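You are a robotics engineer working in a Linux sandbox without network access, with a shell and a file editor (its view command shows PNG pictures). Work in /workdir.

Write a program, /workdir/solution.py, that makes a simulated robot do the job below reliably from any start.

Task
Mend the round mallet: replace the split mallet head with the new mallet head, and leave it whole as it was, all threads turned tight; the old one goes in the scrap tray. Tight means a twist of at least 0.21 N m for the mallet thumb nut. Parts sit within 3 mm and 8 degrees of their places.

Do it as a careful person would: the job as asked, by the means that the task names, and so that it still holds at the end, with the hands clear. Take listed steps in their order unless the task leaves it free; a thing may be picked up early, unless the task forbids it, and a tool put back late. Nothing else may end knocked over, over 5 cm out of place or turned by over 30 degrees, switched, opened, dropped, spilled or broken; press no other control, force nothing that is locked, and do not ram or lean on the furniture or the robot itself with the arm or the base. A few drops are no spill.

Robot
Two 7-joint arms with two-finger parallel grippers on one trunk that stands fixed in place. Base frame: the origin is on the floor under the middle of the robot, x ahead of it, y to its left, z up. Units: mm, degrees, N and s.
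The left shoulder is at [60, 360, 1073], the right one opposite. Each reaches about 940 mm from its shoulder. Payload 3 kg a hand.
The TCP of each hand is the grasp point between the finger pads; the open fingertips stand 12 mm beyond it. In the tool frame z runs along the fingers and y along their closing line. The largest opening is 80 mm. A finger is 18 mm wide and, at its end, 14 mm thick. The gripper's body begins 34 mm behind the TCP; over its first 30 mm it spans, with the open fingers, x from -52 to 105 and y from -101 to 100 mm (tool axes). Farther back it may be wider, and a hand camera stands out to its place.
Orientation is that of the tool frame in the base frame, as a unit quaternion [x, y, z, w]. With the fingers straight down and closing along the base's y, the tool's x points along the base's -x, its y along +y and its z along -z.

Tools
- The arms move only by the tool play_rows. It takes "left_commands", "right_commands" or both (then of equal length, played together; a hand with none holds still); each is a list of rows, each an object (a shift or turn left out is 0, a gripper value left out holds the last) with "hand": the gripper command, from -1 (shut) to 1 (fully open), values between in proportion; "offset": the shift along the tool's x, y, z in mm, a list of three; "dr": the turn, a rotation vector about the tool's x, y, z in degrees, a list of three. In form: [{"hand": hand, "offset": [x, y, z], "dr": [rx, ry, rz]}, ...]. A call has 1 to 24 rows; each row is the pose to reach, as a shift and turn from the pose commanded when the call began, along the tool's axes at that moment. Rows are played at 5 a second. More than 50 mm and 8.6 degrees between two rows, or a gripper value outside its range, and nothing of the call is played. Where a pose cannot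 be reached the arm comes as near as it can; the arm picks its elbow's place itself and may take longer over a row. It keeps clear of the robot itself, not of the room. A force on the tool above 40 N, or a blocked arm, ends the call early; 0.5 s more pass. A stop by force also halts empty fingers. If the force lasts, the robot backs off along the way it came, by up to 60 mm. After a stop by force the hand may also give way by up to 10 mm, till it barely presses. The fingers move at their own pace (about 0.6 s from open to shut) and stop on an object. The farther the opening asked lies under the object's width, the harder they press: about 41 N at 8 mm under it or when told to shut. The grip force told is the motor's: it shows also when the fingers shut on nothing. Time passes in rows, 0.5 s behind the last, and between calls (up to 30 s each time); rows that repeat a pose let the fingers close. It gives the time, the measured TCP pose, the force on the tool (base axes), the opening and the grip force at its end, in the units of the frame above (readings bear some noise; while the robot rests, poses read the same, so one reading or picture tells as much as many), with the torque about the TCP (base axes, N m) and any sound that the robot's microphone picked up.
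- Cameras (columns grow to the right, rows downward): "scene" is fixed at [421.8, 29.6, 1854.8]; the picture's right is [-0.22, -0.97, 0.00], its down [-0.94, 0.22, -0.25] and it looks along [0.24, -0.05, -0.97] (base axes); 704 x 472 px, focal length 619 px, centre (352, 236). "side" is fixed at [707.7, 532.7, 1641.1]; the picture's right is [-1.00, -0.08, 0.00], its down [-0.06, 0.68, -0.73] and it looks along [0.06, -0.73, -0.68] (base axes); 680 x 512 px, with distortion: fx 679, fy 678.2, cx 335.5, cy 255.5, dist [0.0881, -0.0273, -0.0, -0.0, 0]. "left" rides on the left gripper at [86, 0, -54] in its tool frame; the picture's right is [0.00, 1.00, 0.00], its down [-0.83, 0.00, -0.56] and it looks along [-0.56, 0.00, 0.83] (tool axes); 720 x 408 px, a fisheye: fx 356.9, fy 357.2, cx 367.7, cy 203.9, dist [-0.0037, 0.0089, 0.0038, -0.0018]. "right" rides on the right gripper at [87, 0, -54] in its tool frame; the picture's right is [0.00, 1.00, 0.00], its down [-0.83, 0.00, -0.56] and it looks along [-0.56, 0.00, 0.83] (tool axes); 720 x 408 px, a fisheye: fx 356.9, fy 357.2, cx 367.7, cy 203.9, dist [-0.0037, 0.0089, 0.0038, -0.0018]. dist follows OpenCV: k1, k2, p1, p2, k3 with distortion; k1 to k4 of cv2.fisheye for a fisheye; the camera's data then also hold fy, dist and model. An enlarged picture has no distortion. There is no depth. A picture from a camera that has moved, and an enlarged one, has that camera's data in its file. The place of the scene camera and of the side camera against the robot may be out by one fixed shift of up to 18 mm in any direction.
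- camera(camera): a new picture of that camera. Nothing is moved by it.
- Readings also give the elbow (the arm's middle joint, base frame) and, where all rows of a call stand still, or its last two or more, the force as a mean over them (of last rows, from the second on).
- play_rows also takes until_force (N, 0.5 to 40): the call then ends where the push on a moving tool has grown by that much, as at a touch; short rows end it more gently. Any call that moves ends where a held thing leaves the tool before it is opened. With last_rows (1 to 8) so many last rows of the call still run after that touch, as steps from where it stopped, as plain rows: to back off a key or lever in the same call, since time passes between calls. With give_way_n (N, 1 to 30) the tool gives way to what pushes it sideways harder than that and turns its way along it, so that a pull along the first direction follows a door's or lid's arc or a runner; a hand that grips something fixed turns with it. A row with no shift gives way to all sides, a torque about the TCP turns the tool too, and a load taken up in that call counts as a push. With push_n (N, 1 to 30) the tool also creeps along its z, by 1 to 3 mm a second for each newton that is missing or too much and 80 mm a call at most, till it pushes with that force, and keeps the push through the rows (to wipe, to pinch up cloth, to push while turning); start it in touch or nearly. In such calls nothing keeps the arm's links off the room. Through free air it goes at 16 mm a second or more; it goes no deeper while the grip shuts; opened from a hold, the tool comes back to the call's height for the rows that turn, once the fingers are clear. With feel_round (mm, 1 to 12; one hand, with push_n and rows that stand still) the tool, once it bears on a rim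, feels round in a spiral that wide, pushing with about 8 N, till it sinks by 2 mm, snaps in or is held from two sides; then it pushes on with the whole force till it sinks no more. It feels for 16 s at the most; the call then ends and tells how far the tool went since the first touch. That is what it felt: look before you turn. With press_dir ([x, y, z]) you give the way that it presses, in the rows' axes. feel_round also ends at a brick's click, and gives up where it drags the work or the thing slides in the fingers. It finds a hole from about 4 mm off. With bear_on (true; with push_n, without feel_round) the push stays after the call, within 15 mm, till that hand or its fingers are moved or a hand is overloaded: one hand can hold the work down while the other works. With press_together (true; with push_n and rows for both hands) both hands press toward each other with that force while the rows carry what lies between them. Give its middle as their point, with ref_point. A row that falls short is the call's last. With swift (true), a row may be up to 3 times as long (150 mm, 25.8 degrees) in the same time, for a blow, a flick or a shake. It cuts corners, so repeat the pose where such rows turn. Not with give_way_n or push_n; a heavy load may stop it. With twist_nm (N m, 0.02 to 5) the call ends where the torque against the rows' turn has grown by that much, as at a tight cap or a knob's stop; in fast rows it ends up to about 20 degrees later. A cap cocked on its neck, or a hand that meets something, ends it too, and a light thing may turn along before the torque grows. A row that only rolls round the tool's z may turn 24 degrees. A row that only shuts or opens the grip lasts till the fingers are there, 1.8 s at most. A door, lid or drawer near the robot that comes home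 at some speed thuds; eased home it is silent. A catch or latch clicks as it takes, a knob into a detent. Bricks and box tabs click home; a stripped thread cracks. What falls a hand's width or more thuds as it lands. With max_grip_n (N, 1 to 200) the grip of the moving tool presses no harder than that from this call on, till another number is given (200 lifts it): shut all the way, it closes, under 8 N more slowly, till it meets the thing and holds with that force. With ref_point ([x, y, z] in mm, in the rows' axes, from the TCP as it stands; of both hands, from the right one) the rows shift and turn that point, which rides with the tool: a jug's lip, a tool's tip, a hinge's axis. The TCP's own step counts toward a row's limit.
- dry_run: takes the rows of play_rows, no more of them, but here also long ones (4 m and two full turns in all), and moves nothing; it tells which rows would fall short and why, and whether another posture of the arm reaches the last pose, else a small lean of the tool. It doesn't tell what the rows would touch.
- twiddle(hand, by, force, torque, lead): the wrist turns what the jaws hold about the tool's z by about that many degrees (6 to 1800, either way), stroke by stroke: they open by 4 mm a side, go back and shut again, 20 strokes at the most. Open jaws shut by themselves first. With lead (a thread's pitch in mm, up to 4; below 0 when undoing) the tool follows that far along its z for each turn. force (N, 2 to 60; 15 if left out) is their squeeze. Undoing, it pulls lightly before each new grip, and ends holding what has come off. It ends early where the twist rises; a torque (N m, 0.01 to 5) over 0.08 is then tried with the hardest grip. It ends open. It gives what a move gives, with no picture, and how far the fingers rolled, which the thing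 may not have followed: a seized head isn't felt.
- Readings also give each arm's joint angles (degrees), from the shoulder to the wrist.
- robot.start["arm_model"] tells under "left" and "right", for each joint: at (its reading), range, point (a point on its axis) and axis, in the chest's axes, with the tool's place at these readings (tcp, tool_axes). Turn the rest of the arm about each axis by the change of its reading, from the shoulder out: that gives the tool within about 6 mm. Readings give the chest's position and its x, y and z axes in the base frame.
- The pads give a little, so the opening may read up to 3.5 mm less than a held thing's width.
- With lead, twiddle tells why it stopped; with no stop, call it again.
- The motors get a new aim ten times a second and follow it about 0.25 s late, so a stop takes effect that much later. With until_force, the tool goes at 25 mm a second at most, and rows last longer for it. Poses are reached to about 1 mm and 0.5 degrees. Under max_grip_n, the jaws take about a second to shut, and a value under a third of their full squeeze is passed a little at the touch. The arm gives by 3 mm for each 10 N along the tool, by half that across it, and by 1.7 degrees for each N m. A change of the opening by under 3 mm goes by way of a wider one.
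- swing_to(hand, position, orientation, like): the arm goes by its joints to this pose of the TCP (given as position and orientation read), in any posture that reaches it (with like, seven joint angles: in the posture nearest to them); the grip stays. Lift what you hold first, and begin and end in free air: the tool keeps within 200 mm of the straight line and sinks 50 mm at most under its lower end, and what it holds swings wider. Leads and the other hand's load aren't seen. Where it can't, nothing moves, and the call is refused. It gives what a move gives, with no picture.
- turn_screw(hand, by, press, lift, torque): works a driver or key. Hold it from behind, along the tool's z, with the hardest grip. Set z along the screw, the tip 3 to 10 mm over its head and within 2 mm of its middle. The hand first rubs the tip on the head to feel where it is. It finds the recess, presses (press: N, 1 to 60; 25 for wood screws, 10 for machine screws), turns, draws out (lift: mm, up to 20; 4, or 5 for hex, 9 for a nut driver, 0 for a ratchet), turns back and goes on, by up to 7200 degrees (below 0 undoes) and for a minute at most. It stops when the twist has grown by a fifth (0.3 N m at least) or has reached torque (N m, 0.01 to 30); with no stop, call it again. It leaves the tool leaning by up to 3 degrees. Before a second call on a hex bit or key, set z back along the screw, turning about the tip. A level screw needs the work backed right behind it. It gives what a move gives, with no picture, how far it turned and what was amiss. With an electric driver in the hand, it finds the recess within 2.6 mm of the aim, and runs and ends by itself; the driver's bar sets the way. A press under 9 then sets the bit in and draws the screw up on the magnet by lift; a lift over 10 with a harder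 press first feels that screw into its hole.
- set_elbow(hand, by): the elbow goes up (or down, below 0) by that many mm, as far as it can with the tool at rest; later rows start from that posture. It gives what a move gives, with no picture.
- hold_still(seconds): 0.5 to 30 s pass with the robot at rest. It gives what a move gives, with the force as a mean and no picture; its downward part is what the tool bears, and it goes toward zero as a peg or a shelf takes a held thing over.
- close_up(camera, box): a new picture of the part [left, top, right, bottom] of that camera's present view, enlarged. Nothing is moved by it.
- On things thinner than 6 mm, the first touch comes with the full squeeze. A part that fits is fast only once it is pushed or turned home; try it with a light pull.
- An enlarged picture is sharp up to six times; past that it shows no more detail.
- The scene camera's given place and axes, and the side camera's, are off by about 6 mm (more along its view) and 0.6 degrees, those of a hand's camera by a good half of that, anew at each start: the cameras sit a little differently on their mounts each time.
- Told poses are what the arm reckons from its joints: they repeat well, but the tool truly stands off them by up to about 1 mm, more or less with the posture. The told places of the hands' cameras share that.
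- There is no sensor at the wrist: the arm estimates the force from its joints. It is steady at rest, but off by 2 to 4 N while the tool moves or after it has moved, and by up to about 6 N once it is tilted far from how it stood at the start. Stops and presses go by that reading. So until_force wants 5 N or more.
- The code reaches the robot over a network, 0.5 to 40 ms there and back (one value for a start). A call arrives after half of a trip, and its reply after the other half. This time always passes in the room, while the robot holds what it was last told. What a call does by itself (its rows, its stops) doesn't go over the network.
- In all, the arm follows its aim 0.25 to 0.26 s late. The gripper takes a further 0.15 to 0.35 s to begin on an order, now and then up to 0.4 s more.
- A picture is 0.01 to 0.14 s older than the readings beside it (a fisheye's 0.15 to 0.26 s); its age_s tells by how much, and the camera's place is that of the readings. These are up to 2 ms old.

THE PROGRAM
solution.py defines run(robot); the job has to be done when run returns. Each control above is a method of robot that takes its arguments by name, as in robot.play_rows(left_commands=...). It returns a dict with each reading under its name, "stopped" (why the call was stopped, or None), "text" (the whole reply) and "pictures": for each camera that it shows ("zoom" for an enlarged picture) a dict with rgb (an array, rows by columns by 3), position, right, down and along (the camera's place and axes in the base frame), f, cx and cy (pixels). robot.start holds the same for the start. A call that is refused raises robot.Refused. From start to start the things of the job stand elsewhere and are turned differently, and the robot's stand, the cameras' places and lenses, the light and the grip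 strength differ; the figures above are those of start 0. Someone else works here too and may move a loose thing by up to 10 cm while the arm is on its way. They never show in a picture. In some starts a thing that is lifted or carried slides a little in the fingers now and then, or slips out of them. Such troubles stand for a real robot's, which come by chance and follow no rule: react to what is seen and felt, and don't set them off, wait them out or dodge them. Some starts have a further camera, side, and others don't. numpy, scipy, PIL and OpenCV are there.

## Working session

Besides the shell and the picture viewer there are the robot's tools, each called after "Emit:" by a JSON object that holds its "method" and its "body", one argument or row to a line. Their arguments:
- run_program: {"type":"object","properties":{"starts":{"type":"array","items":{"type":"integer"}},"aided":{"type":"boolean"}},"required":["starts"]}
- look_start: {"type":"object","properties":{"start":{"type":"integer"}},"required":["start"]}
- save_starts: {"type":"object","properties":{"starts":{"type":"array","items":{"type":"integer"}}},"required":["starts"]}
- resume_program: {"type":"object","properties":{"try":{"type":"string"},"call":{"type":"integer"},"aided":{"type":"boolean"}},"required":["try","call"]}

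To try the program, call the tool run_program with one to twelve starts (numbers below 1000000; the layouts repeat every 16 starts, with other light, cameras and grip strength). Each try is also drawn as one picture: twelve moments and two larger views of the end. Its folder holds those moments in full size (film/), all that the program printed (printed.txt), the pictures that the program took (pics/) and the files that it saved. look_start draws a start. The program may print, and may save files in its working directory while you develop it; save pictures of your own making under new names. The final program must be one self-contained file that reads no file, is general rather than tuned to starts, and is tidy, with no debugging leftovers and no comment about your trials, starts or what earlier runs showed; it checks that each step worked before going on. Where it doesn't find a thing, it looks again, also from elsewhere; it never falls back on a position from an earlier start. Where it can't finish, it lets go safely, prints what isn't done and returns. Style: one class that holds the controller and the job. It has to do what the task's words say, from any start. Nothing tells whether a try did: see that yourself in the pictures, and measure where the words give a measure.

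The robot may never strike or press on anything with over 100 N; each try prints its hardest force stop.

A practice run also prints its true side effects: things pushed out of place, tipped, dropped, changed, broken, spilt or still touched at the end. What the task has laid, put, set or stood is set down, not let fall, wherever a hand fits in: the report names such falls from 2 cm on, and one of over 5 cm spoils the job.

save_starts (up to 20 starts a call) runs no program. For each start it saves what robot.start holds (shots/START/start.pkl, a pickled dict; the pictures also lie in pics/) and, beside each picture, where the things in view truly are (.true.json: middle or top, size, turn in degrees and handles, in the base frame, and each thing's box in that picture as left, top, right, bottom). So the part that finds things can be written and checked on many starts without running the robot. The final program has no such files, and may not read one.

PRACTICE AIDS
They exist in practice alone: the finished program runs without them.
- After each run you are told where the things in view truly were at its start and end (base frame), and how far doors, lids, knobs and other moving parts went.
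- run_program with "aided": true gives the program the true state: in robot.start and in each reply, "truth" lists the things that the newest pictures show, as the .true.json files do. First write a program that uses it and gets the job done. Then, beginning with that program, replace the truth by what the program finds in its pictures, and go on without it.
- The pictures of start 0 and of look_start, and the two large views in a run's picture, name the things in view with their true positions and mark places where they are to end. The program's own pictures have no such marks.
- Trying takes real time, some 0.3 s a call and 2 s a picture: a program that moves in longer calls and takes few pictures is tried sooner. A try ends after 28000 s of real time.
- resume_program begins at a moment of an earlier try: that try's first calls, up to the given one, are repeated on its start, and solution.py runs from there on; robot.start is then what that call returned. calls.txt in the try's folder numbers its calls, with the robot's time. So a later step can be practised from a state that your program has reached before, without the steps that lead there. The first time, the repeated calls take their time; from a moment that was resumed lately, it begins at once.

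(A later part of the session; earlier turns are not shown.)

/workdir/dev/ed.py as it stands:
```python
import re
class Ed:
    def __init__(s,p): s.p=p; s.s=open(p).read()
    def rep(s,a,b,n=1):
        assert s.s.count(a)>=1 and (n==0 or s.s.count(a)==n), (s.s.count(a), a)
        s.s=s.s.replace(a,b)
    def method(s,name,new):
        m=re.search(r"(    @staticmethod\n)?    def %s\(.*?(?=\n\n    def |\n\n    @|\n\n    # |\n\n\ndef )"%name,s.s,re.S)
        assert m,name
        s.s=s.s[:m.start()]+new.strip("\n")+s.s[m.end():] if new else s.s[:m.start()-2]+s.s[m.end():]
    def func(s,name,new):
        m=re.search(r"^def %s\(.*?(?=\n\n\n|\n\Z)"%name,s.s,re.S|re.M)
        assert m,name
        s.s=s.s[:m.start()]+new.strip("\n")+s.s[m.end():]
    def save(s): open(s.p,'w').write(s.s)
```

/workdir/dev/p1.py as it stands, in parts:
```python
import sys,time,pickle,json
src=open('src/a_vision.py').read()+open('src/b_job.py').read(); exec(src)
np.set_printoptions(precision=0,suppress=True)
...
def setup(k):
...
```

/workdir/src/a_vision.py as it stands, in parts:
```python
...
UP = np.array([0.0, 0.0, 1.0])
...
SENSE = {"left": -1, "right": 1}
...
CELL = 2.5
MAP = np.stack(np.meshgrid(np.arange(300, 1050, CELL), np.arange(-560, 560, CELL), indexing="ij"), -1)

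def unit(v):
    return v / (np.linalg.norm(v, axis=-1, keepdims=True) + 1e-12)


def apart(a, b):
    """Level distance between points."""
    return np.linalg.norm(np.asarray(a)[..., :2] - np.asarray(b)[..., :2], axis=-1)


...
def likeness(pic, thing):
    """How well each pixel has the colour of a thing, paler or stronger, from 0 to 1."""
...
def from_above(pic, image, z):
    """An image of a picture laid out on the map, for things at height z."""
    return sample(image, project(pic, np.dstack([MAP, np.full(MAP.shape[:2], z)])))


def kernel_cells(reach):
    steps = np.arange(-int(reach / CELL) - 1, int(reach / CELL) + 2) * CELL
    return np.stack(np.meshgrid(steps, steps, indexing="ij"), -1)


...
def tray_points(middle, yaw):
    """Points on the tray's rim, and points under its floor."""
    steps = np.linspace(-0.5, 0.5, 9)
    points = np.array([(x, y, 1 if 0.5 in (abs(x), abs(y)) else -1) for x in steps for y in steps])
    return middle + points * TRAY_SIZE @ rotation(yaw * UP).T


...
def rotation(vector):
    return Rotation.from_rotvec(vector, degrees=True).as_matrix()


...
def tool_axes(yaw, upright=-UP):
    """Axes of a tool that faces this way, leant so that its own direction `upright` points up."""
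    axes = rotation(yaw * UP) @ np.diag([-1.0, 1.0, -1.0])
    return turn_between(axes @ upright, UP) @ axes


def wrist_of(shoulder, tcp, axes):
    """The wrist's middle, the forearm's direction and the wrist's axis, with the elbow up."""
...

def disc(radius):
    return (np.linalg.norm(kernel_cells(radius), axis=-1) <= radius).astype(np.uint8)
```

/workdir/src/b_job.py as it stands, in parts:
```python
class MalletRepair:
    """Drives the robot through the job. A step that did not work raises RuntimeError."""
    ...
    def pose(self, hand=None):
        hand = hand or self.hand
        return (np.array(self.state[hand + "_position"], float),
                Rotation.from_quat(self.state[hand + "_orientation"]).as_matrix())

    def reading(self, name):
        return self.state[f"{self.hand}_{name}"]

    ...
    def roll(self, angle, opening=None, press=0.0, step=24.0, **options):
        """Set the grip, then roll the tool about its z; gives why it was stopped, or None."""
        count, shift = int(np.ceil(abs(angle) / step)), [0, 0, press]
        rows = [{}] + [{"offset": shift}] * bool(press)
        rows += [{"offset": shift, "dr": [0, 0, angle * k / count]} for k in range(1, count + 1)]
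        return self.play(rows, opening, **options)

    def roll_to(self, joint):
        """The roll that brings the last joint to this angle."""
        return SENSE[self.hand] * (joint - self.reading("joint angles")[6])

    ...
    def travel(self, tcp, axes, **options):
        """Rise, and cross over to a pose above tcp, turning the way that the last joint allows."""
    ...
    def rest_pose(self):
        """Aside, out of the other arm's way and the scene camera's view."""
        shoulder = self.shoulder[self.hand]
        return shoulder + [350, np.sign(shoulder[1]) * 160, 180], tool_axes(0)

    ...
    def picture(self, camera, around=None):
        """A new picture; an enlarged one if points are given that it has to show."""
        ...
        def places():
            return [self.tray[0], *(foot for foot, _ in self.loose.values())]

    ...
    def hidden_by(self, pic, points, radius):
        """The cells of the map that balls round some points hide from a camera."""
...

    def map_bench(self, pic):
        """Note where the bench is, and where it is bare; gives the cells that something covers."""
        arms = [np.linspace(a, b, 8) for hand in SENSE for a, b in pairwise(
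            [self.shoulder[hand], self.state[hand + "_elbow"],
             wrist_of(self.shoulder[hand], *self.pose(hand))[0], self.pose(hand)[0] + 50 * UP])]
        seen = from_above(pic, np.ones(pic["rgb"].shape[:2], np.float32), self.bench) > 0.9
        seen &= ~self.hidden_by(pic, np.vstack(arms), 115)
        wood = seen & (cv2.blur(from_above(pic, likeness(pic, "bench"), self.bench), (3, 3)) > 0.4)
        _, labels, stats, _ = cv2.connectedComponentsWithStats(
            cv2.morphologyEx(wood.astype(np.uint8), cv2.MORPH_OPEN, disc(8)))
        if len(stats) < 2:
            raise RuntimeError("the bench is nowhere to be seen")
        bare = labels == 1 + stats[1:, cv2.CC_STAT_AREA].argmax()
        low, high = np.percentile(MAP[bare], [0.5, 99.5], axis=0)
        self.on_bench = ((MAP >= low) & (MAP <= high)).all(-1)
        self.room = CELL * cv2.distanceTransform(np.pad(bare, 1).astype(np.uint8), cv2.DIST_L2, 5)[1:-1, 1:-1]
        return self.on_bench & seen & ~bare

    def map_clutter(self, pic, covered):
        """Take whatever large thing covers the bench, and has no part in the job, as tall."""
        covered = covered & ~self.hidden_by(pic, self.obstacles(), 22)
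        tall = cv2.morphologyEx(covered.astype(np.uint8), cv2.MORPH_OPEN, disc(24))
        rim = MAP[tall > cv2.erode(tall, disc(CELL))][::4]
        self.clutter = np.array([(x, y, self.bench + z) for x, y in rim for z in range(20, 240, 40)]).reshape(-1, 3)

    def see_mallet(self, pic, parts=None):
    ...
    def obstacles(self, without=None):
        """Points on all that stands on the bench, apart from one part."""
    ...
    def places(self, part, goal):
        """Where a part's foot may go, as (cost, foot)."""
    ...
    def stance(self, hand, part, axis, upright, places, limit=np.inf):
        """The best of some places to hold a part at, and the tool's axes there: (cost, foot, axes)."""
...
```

```bash
cd /workdir && cat > dev/p3.py <<'EOF'
import sys; sys.path.insert(0,'dev')
from p1 import *
import glob,re
def load(d,n):
    f=[f for f in sorted(glob.glob(d+'/pics/*.json')) if '/000_' not in f and 'true' not in f][n-1]
    p=json.load(open(f)); p={k:(np.array(v) if isinstance(v,list) and k!='dist' else v) for k,v in p.items()}
    p['rgb']=np.ascontiguousarray(cv2.imread(f[:-5]+'.png')[:,:,::-1]); return p
if __name__=='__main__':
    d='runs/014_start24'
    j,p=setup(24); raw=load(d,7)
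    j.robot.camera=lambda camera:{'pictures':{'scene':raw}}
    j.offset['scene']=np.array([-16.6,-12.6,11.5]); j.collar=np.array([613.7,-80.9,965.2]); j.bench=849.8
    j.tray=(np.array([832.5,-82.5,850]),18)
    j.state=dict(j.state)
    for h,s in (('left',1),('right',-1)):
        j.state[h+'_position']=[410,520*s,1253]; j.state[h+'_elbow']=[-41,376*s,1383]
    p=j.picture('scene'); j.map_clutter(p,j.map_bench(p))
    im=np.clip(from_above(p,p['rgb'][:,:,::-1].copy(),850.),0,255); im[j.room<1]//=2; im[~j.on_bench]//=2
    cell=lambda q:tuple(int(v) for v in((q[:2]-MAP[0,0])/CELL)[::-1])
    for q in j.clutter: cv2.circle(im,cell(q),1,(0,0,255),-1)
    for q in tray_points(*j.tray): cv2.circle(im,cell(q),1,(0,255,0),-1)
    cv2.imwrite('dev/o.png',cv2.resize(im[::-1,::-1],None,fx=2.5,fy=2.5))
    j.mounted=['handle','split head']
    for lean in (0,-8,8,-15,15,-22,22,-30,30):
        up=rotation([0,-lean,0])@-UP
        print(lean,[j.stance(h,'split head',UP,up,j.places('split head','tray'))[0] for h in SENSE])
EOF
python dev/p3.py
```

```text
0 [inf, inf]
-8 [inf, inf]
8 [inf, inf]
-15 [inf, inf]
15 [inf, inf]
-22 [inf, inf]
22 [inf, inf]
-30 [inf, inf]
30 [inf, inf]
```

View /workdir/dev/o.png

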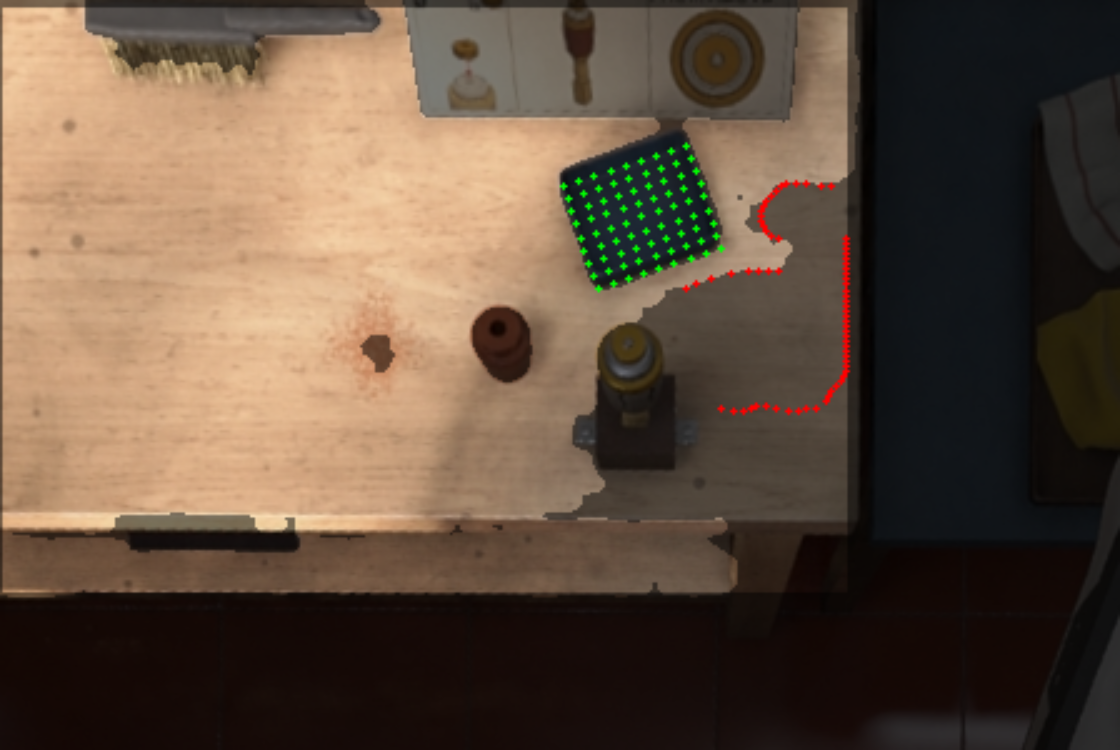

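```bash
cd /workdir && cat > dev/b1.py <<'EOF'
import sys; sys.path.insert(0,'dev')
from p1 import *
ims=[]
for k in map(int,sys.argv[1:]):
    j,p=setup(k)
    tone=cv2.GaussianBlur(p['tone'],(0,0),1.0)
    g=np.sqrt((cv2.Sobel(tone,-1,1,0)**2+cv2.Sobel(tone,-1,0,1)**2).mean(-1))/8
    G=from_above(p,g,850.)
    im=np.clip(from_above(p,p['rgb'][:,:,::-1].copy(),850.),0,255)
    e=np.repeat(np.clip(G*255/0.06,0,255).astype(np.uint8)[...,None],3,-1)
    ims+= [im[::-1,::-1],e[::-1,::-1]]
while len(ims)%4: ims.append(0*ims[0])
cv2.imwrite('dev/o.png',np.vstack([np.hstack(ims[i:i+4]) for i in range(0,len(ims),4)]))
EOF
python dev/b1.py 24 0 1 2 3 4 5 6 7 9
```

```text
(no output)
```

View /workdir/dev/o.png

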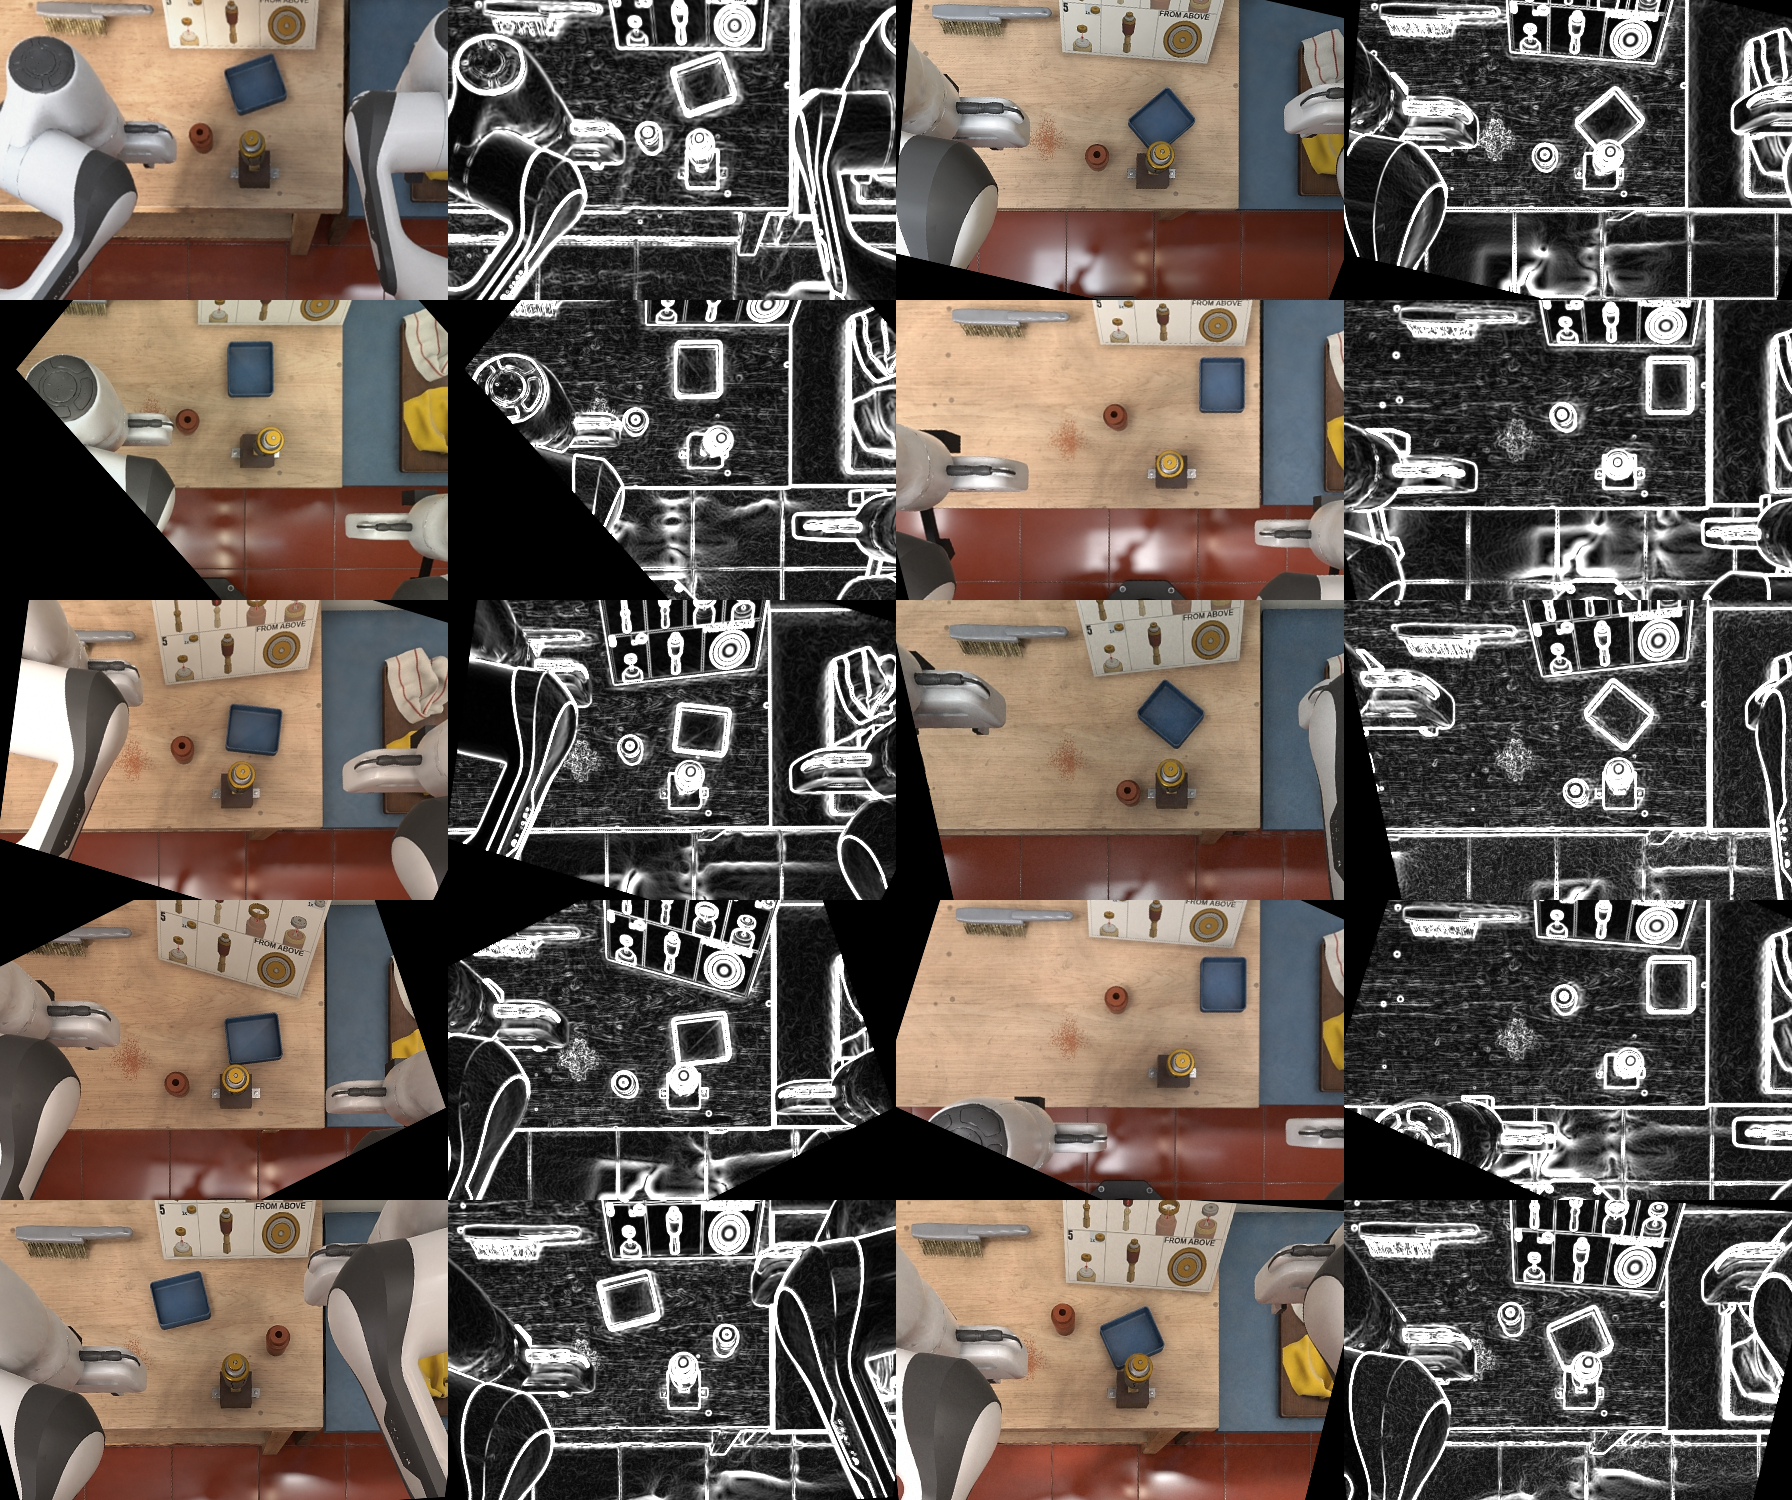

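```bash
cd /workdir && cp -r src src_v3 && python - <<'EOF'
import sys; sys.path.insert(0,'dev')
from ed import Ed
e=Ed('src/a_vision.py')
e.rep('''def disc(radius):
    return (np.linalg.norm(kernel_cells(radius), axis=-1) <= radius).astype(np.uint8)''','''def opened(cells, radius):
    """Those cells of the map that discs of this radius can cover without covering any others."""
    disc = np.linalg.norm(kernel_cells(radius), axis=-1) <= radius
    return cv2.morphologyEx(cells.astype(np.uint8), cv2.MORPH_OPEN, disc.astype(np.uint8)) > 0


def patch_at(cells, where):
    """The connected patch of cells that covers most of some other cells."""
    count, labels = cv2.connectedComponents(cells.astype(np.uint8), connectivity=4)
    return labels == 1 + np.bincount(labels[where], minlength=count + 1)[1:].argmax()


def steepness(pic):
    """How sharply the picture changes at each pixel; light and shade fade gently, outlines do not."""
    tone = cv2.GaussianBlur(pic["tone"], (0, 0), 1.0)
    return np.sqrt((cv2.Sobel(tone, -1, 1, 0) ** 2 + cv2.Sobel(tone, -1, 0, 1) ** 2).mean(-1)) / 8''')
e.rep("np.arange(300, 1050, CELL)","np.arange(350, 1100, CELL)")
e.save()
e=Ed('src/b_job.py')
e.method('map_bench','''
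    def map_bench(self, pic):
        """Note where the bench is, and where it is bare; gives the cells that something covers."""
        arms = [np.linspace(a, b, 8) for hand in SENSE for a, b in pairwise(
            [self.shoulder[hand], self.state[hand + "_elbow"],
             wrist_of(self.shoulder[hand], *self.pose(hand))[0], self.pose(hand)[0] + 50 * UP])]
        seen = from_above(pic, np.ones(pic["rgb"].shape[:2], np.float32), self.bench) > 0.9
        seen &= ~self.hidden_by(pic, np.vstack(arms), 115)
        wood = seen & (cv2.blur(from_above(pic, likeness(pic, "bench"), self.bench), (3, 3)) > 0.4)
        smooth = seen & (from_above(pic, steepness(pic), self.bench) < 0.03)
        near = wood & (apart(MAP, self.collar) < 250) & (MAP[..., 0] > self.collar[0])
        bare = patch_at(opened(smooth, 6), near)
        if not bare.any():
            raise RuntimeError("the bench is nowhere to be seen")
        low, high = np.percentile(MAP[bare], [0.3, 99.7], axis=0)
        self.on_bench = ((MAP >= low) & (MAP <= high)).all(-1)
        free = np.pad(self.on_bench & ~opened(~bare, 10), 1).astype(np.uint8)
        self.room = CELL * cv2.distanceTransform(free, cv2.DIST_L2, 5)[1:-1, 1:-1]
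        return self.on_bench & seen & ~bare & ~patch_at(opened(wood, 8), near)
''')
e.method('map_clutter','''
    def map_clutter(self, pic, covered):
        """Take whatever large thing covers the bench, and has no part in the job, as tall."""
        tall = opened(covered & ~self.hidden_by(pic, self.obstacles(), 22), 24)
        rim = MAP[tall & (cv2.blur(tall.astype(np.float32), (3, 3)) < 0.9)][::4]
        self.clutter = np.array([(x, y, self.bench + z) for x, y in rim for z in range(20, 240, 40)]).reshape(-1, 3)
''')
e.save()
EOF
cat > dev/b2.py <<'EOF'
import sys; sys.path.insert(0,'dev')
from p1 import *
ims=[]
for k in map(int,sys.argv[1:]):
    j,p=setup(k)
    im=np.clip(from_above(p,p['rgb'][:,:,::-1].copy(),850.),0,255); im[j.room<1]//=2; im[~j.on_bench]//=2
    cell=lambda q:tuple(int(v) for v in((q[:2]-MAP[0,0])/CELL)[::-1])
    for q in j.clutter: cv2.circle(im,cell(q),1,(0,0,255),-1)
    im=im[::-1,::-1].copy(); cv2.putText(im,'%d %d'%(k,j.collar[0]-MAP[j.on_bench][:,0].min()),(5,290),0,0.7,(0,255,0),2)
    ims.append(cv2.resize(im,None,fx=0.7,fy=0.7,interpolation=cv2.INTER_AREA))
while len(ims)%6: ims.append(0*ims[0])
cv2.imwrite('dev/o.png',np.vstack([np.hstack(ims[i:i+6]) for i in range(0,len(ims),6)]))
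EOF
python dev/b2.py $(ls shots | sort -n)
```

```text
(no output)
```

View /workdir/dev/o.png

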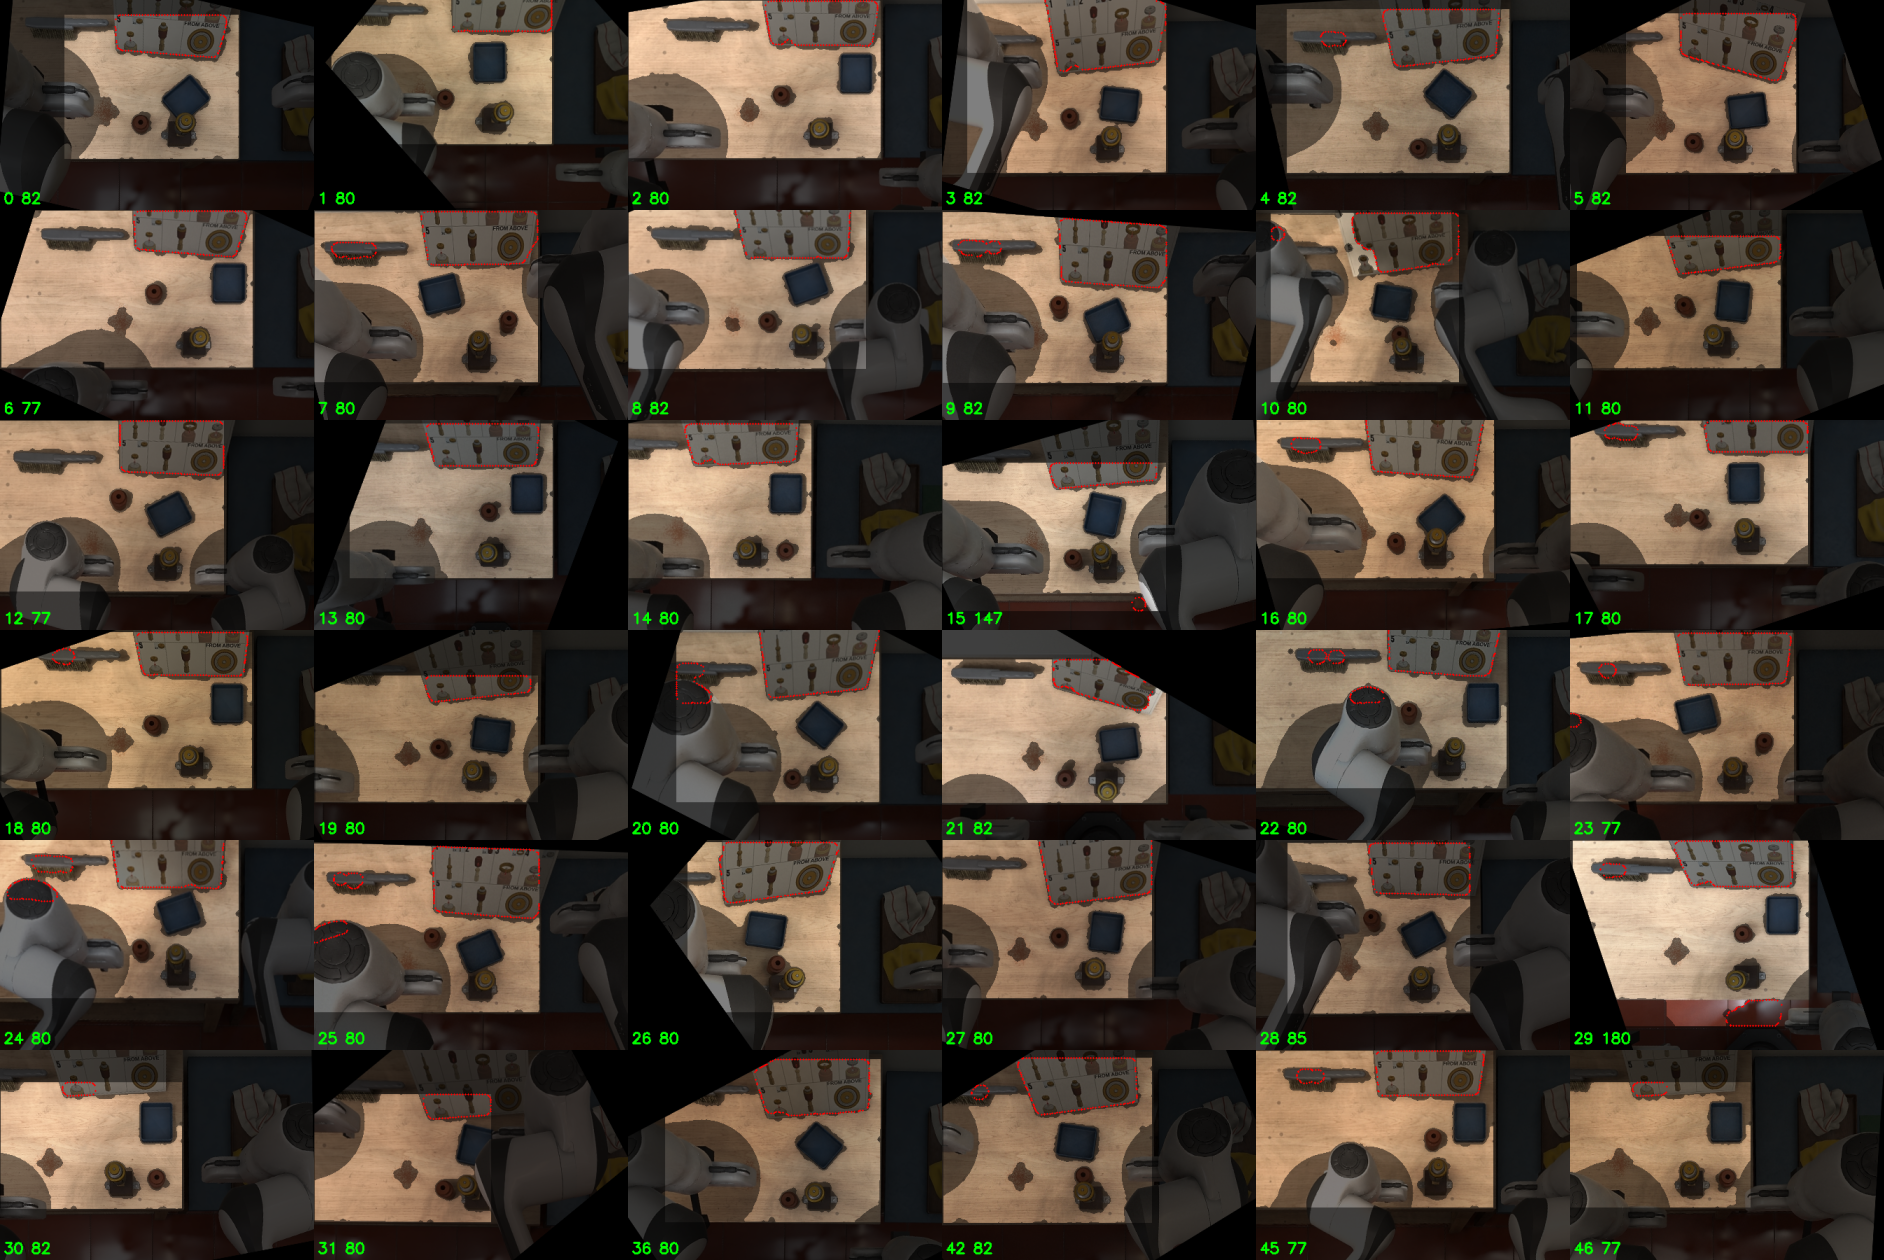

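```bash
cd /workdir && python - <<'EOF'
import sys; sys.path.insert(0,'dev')
from ed import Ed
e=Ed('src/b_job.py')
e.rep('''        bare = patch_at(opened(smooth, 6), near)
        if not bare.any():
            raise RuntimeError("the bench is nowhere to be seen")
        low, high = np.percentile(MAP[bare], [0.3, 99.7], axis=0)
        self.on_bench = ((MAP >= low) & (MAP <= high)).all(-1)
        free = np.pad(self.on_bench & ~opened(~bare, 10), 1).astype(np.uint8)
        self.room = CELL * cv2.distanceTransform(free, cv2.DIST_L2, 5)[1:-1, 1:-1]
        return self.on_bench & seen & ~bare & ~patch_at(opened(wood, 8), near)
''','''        wood, smooth = patch_at(opened(wood, 8), near), patch_at(opened(smooth, 6), near)
        if not (wood & smooth).any():
            raise RuntimeError("the bench is nowhere to be seen")
        behind_edge = MAP[..., 0] >= np.percentile(MAP[wood & smooth, 0], 0.3)
        right, left = np.percentile(MAP[behind_edge & smooth, 1], [0.3, 99.7])
        self.on_bench = behind_edge & (MAP[..., 1] >= right) & (MAP[..., 1] <= left)
        free = np.pad(self.on_bench & ~opened(~smooth, 10), 1).astype(np.uint8)
        self.room = CELL * cv2.distanceTransform(free, cv2.DIST_L2, 5)[1:-1, 1:-1]
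        return self.on_bench & seen & ~smooth & ~wood
''')
e.rep('''for z in range(20, 240, 40)]).reshape(-1, 3)
''','''for z in range(20, 240, 40)]).reshape(-1, 3)
        self.on_bench &= ~tall
''')
e.save()
EOF
python dev/b2.py $(ls shots | sort -n)
```

```text
(no output)
```

View /workdir/dev/o.png

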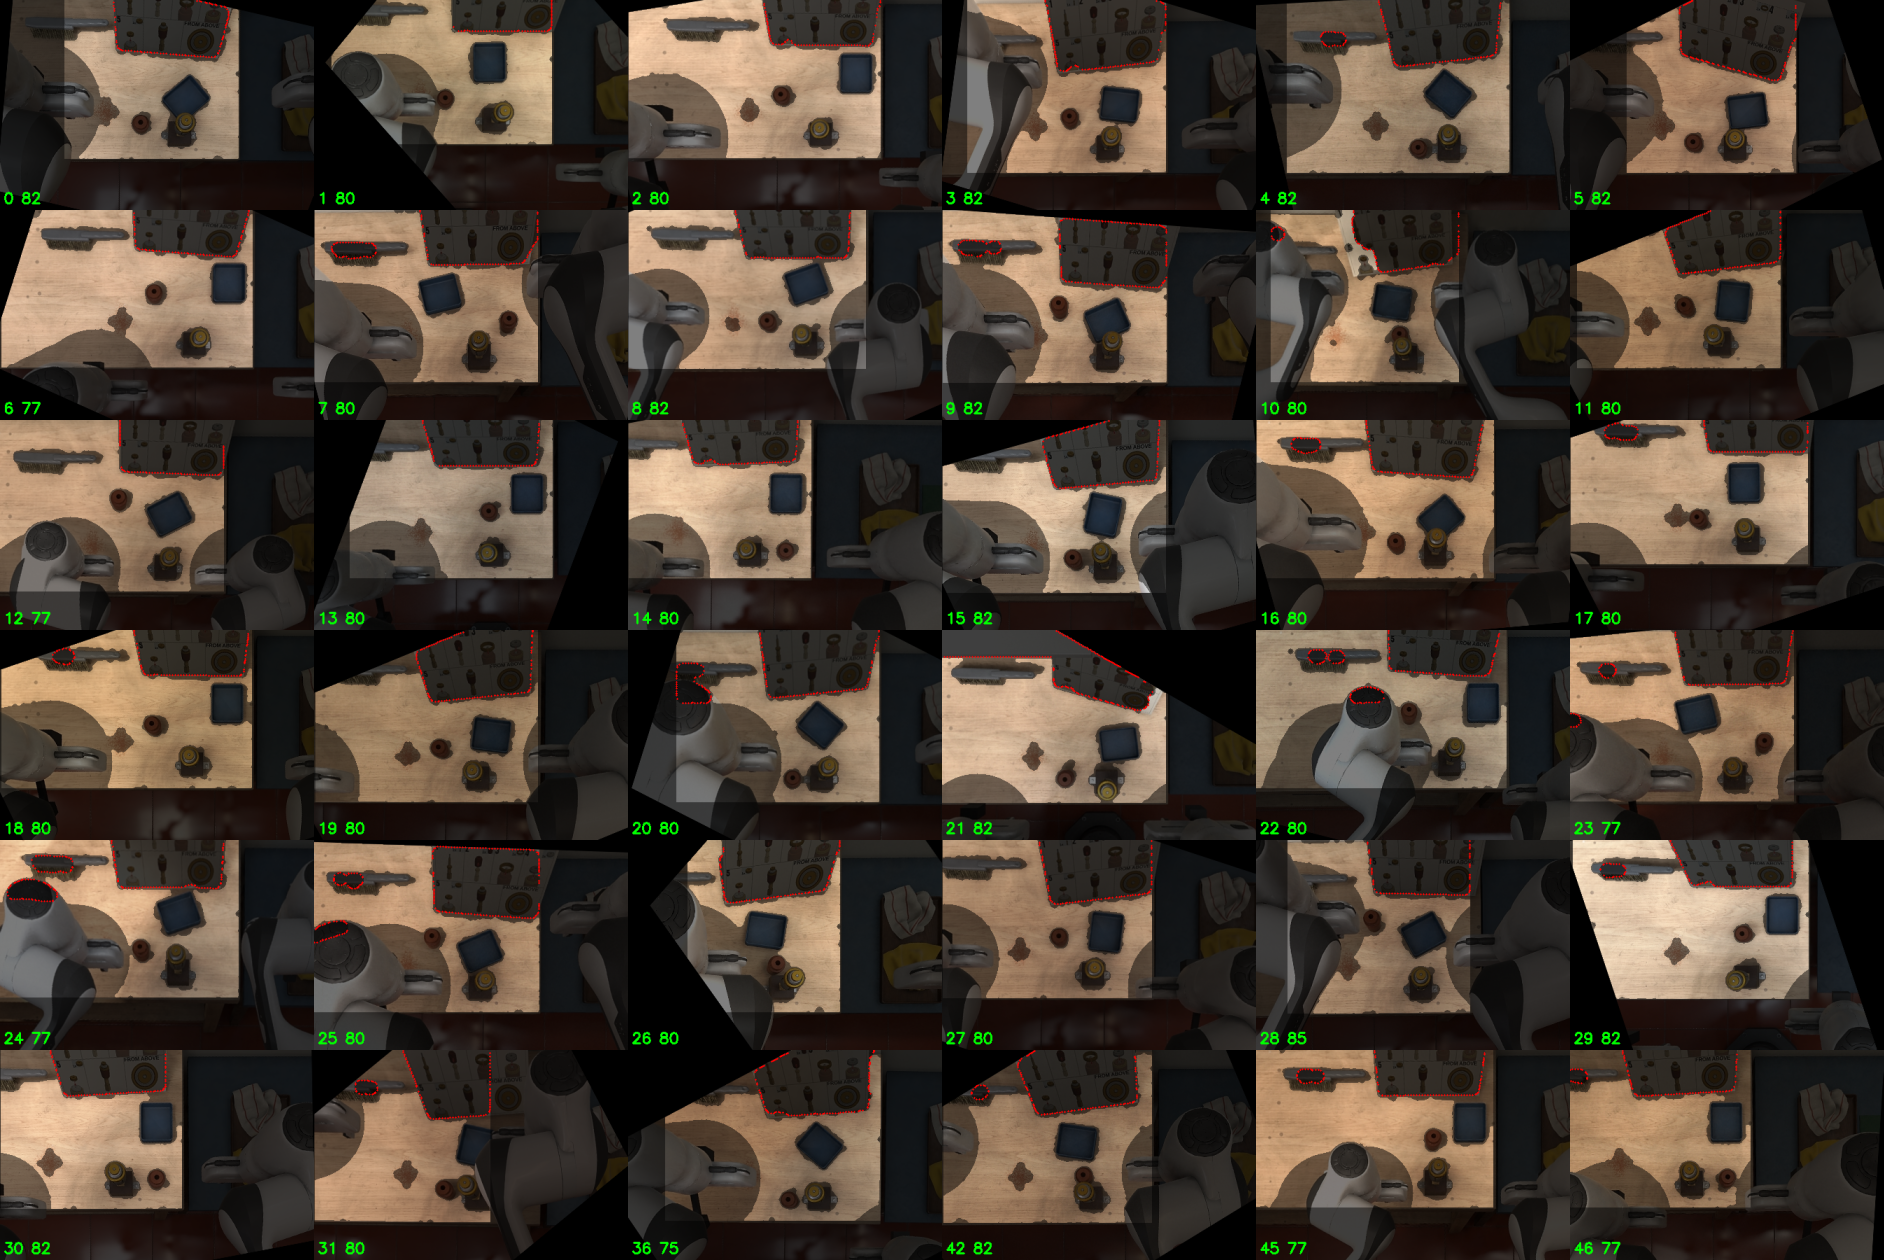

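```bash
cd /workdir && python - <<'EOF'
import sys; sys.path.insert(0,'dev')
from ed import Ed
e=Ed('src/b_job.py')
e.rep("self.on_bench = behind_edge & (MAP[..., 1] >= right) & (MAP[..., 1] <= left)","self.on_bench = behind_edge & (~seen | (MAP[..., 1] >= right) & (MAP[..., 1] <= left))")
e.save()
EOF
cat src/a_vision.py src/b_job.py > solution.py; cat >> solution.py <<'EOF'

def run(robot):
    import pickle
    np.set_printoptions(precision=0, suppress=True)
    j = MalletRepair.__new__(MalletRepair); j.robot = robot; j.state = robot.start
    j.shoulder = {"left": np.array([60, 360, 1073.]), "right": np.array([60, -360, 1073.])}
    j.hand = "right"; j.load = None; j.collar = np.array([665, -80, 966.])
    def show(t):
        s = j.shoulder[j.hand]; w = wrist_of(s, *j.pose())[0]; e = np.array(j.reading("elbow"))
        print("%-12s %6.1f" % (t, j.state["time_s"]), np.round(j.reading("joint angles")), "elb", e, "off %.0f" % ((e - s) @ unit(np.cross(UP, w - s))), "tcp", j.pose()[0])
    def elbow(by=150):
        try:
            j.state = robot.set_elbow(hand=j.hand, by=by); show("elbow%d" % by)
        except robot.Refused as r: print("refused", r)
    show("start"); elbow(); print(j.state["text"][-300:]); elbow()
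    for k in range(2):
        j.travel(*j.rest_pose(), within=10); show("rest"); elbow()
        j.travel(j.collar, tool_axes(70)); show("mallet"); elbow()
    for k in range(3):
        j.roll(j.roll_to(100)); show("roll"); j.roll(j.roll_to(-188)); show("roll")
    elbow()
    j.travel(np.array([560, -200, 870.]), tool_axes(60)); show("near"); elbow()
    j.travel(np.array([700, 100, 870.]), tool_axes(60)); show("far"); elbow()
EOF
```

```text
(no output)
```

Emit:
{"method": "resume_program", "body": {
  "try": "014_start1",
  "call": 65
}}

```text
start 1: the program ran to its end; ended at 180 s after 22 calls; force stops 0; side effects: none; picture: runs/015_start1/film.png
truly, at the start (base frame, mm): new mallet head middle [732.0, 90.0, 886.0], turned 161.0 degrees; brass hoop middle [665.0, -80.0, 1031.0], turned -90.0 degrees; crown washer middle [665.0, -80.0, 1044.0], turned -90.0 degrees; mallet thumb nut middle [665.0, -80.0, 1057.0], turned -90.0 degrees; split mallet head middle [665.0, -80.0, 1002.0], turned -90.0 degrees; mallet scrap top [867.0, -65.0, 854.0], turned 91.0 degrees; mallet handle middle [665.0, -80.0, 961.0], turned -90.0 degrees
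truly, at the end (base frame, mm): new mallet head middle [732.0, 90.0, 886.0], turned 161.0 degrees; brass hoop middle [665.0, -80.0, 1031.0], turned -89.0 degrees; crown washer middle [665.0, -80.0, 1044.0], turned -89.0 degrees; mallet thumb nut middle [776.0, -210.0, 857.0], turned 81.0 degrees; split mallet head middle [665.0, -80.0, 1002.0], turned -89.0 degrees; mallet scrap top [867.0, -65.0, 854.0], turned 91.0 degrees; mallet handle middle [665.0, -80.0, 961.0], turned -89.0 degrees; scrap tray middle [867.0, -65.0, 865.0], turned 91.0 degrees; hand brush middle [1030.0, 300.0, 889.0], turned 88.0 degrees; leaflet middle [1069.0, -116.0, 965.0], turned -90.0 degrees
7, 22.1, 27.1, 85.3, -9.9, 75.0, -54.0]
right_elbow: [245.1, -314.1, 1337.9]
right hand out of reach, approached as far as the arm can: row 1
chest position: [-0.1, 0.0, 1073.0]
chest axes: [[1.0, 0.0, 0.0], [0.0, 1.0, -0.0001], [0.0, 0.0001, 1.0]]
elbow150      131.3 [  3.  22.  27.  85. -10.  75. -54.] elb [ 245. -314. 1338.] off -36 tcp [ 665.  -80. 1110.]
rest          135.0 [-25. -30.   0. 122.   0.  88. -25.] elb [ -21. -321. 1387.] off 2 tcp [ 410. -520. 1253.]
elbow150      135.8 [-25. -30.   0. 122.   0.  88. -25.] elb [ -21. -321. 1387.] off 2 tcp [ 410. -520. 1253.]
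mallet        139.7 [  5.  22.  25.  85.  -9.  75. -40.] elb [ 244. -310. 1338.] off -32 tcp [ 666.  -80. 1111.]
elbow150      140.5 [  5.  22.  25.  85.  -9.  75. -40.] elb [ 244. -310. 1338.] off -32 tcp [ 666.  -80. 1111.]
rest          144.4 [-25. -30.   0. 122.  -0.  88. -25.] elb [ -20. -323. 1387.] off 0 tcp [ 411. -521. 1254.]
elbow150      145.2 [-25. -30.   0. 122.  -0.  88. -25.] elb [ -20. -323. 1387.] off 1 tcp [ 411. -521. 1254.]
mallet        149.9 [  4.  22.  26.  85. -10.  75. -39.] elb [ 244. -312. 1338.] off -34 tcp [ 665.  -80. 1112.]
elbow150      150.7 [  4.  22.  26.  85. -10.  75. -39.] elb [ 244. -312. 1338.] off -34 tcp [ 665.  -80. 1112.]
roll          152.6 [18. 20.  8. 85. -3. 75. 96.] elb [ 233. -291. 1341.] off -10 tcp [ 664.  -80. 1112.]
roll          155.8 [ -13.   27.   48.   85.  -20.   77. -179.] elb [ 262. -343. 1329.] off -69 tcp [ 664.  -80. 1112.]
roll          159.0 [18. 20.  9. 86. -3. 74. 91.] elb [ 233. -292. 1342.] off -11 tcp [ 664.  -80. 1112.]
roll          162.1 [ -13.   27.   48.   85.  -21.   77. -179.] elb [ 262. -342. 1329.] off -69 tcp [ 665.  -80. 1112.]
roll          165.2 [18. 20.  9. 86. -3. 74. 91.] elb [ 233. -292. 1342.] off -11 tcp [ 664.  -80. 1112.]
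roll          168.3 [ -12.   27.   47.   85.  -20.   76. -180.] elb [ 261. -341. 1330.] off -67 tcp [ 665.  -80. 1111.]
elbow150      169.4 [  -5.   24.   37.   85.  -14.   76. -182.] elb [ 252. -326. 1335.] off -50 tcp [ 665.  -80. 1112.]
near          174.3 [ -8.  -6.  24. 119.   3.  67. -44.] elb [ 105. -332. 1395.] off 13 tcp [ 559. -200. 1111.]
elbow150      175.1 [ -8.  -6.  24. 119.   3.  67. -44.] elb [ 105. -332. 1395.] off 13 tcp [ 559. -200. 1111.]
far           178.6 [ 24.  59.  24.  48. -21.  76. -18.] elb [ 328. -202. 1173.] off -28 tcp [700. 100. 948.]
elbow150      179.7 [ 29.  57.  14.  49. -12.  75. -20.] elb [ 321. -193. 1178.] off -16 tcp [700. 100. 949.]
```

Emit:
{"method": "resume_program", "body": {
  "try": "014_start1",
  "call": 81
}}

```text
start 1: the program ran to its end; ended at 233 s after 23 calls; force stops 0; side effects: none; picture: runs/016_start1/film.png
truly, at the start (base frame, mm): new mallet head middle [732.0, 90.0, 886.0], turned 161.0 degrees; brass hoop middle [665.0, -80.0, 1031.0], turned -90.0 degrees; crown washer middle [665.0, -80.0, 1044.0], turned -90.0 degrees; mallet thumb nut middle [665.0, -80.0, 1057.0], turned -90.0 degrees; split mallet head middle [665.0, -80.0, 1002.0], turned -90.0 degrees; mallet scrap top [867.0, -65.0, 854.0], turned 91.0 degrees; mallet handle middle [665.0, -80.0, 961.0], turned -90.0 degrees
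truly, at the end (base frame, mm): new mallet head middle [732.0, 90.0, 886.0], turned 161.0 degrees; brass hoop middle [665.0, -80.0, 1031.0], turned -89.0 degrees; crown washer middle [665.0, -80.0, 1044.0], turned -89.0 degrees; mallet thumb nut middle [776.0, -210.0, 857.0], turned 81.0 degrees; split mallet head middle [665.0, -80.0, 1002.0], turned -89.0 degrees; mallet scrap top [867.0, -65.0, 854.0], turned 91.0 degrees; mallet handle middle [665.0, -80.0, 961.0], turned -89.0 degrees; scrap tray middle [867.0, -65.0, 865.0], turned 91.0 degrees; right side bench drawer middle [807.0, 178.0, 711.0], slid to 0.0 (shut 0.0, open 385.0); hand brush middle [1030.0, 300.0, 889.0], turned 88.0 degrees; leaflet middle [1069.0, -116.0, 965.0], turned -90.0 degrees
truly, parts that move: right side bench drawer slides from 0 (shut) to 385 (open) mm: 0 at the start, 0 to 0 on the way, 0 at the end
hest position: [0.1, -0.2, 1073.0]
chest axes: [[1.0, 0.0, -0.0001], [0.0, 1.0, 0.0001], [0.0001, -0.0001, 1.0]]
elbow150      182.5 [-127.  -23.  146.   85.   13.   75.   -8.] elb [ 211. -239. 1336.] off 46 tcp [ 664.  -79. 1111.]
rest          186.3 [-138.   48.  138.  119.  -30.   99.    6.] elb [ -46. -532. 1330.] off -201 tcp [ 411. -522. 1253.]
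elbow150      187.6 [-158.   38.  148.  121.  -19.   93.   -5.] elb [ -52. -452. 1366.] off -130 tcp [ 412. -520. 1253.]
mallet        192.3 [-116.  -28.  130.   85.   22.   77.  -58.] elb [ 202. -212. 1327.] off 74 tcp [ 665.  -80. 1112.]
elbow150      193.4 [-124.  -24.  141.   86.   16.   76.  -54.] elb [ 208. -232. 1335.] off 54 tcp [ 664.  -81. 1111.]
rest          197.2 [-137.   48.  138.  120.  -30.   99.    7.] elb [ -47. -533. 1329.] off -202 tcp [ 411. -520. 1253.]
elbow150      198.5 [-158.   38.  148.  121.  -19.   92.   -5.] elb [ -53. -453. 1365.] off -132 tcp [ 411. -519. 1253.]
mallet        203.1 [-115.  -28.  129.   85.   22.   77.  -58.] elb [ 202. -210. 1326.] off 76 tcp [ 665.  -80. 1111.]
elbow150      204.1 [-122.  -25.  139.   85.   16.   76.  -55.] elb [ 208. -229. 1333.] off 57 tcp [ 665.  -81. 1111.]
roll          206.2 [-108.  -35.  116.   84.   31.   80.   92.] elb [ 195. -183. 1312.] off 104 tcp [ 665.  -81. 1111.]
roll          209.5 [-130.  -22.  149.   86.   12.   75. -178.] elb [ 213. -245. 1338.] off 40 tcp [ 665.  -80. 1112.]
roll          212.7 [-102.  -48.   99.   82.   48.   88.   82.] elb [ 191. -137. 1273.] off 147 tcp [ 665.  -80. 1112.]
roll          215.8 [-123.  -25.  140.   85.   16.   76. -173.] elb [ 208. -231. 1334.] off 55 tcp [ 665.  -80. 1111.]
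roll          218.9 [-102.  -49.   99.   82.   48.   89.   84.] elb [ 191. -136. 1271.] off 148 tcp [ 665.  -80. 1111.]
roll          222.1 [-123.  -25.  140.   85.   16.   76. -173.] elb [ 208. -230. 1333.] off 56 tcp [ 665.  -81. 1112.]
elbow150      223.2 [-134.  -22.  154.   85.    9.   75. -168.] elb [ 216. -251. 1339.] off 33 tcp [ 665.  -81. 1111.]
near          227.5 [-110.    9.  130.  119.   -7.   67.  -37.] elb [ 121. -377. 1393.] off -35 tcp [ 560. -200. 1110.]
elbow150      228.4 [-110.    9.  130.  119.   -7.   67.  -37.] elb [ 121. -377. 1393.] off -35 tcp [ 560. -199. 1110.]
far           231.9 [-126.  -63.  139.   48.   37.   79.  -36.] elb [ 285. -141. 1163.] off 47 tcp [700. 100. 948.]
elbow150      232.8 [-127.  -61.  143.   49.   32.   78.  -35.] elb [ 287. -145. 1167.] off 42 tcp [700.  99. 949.]
```

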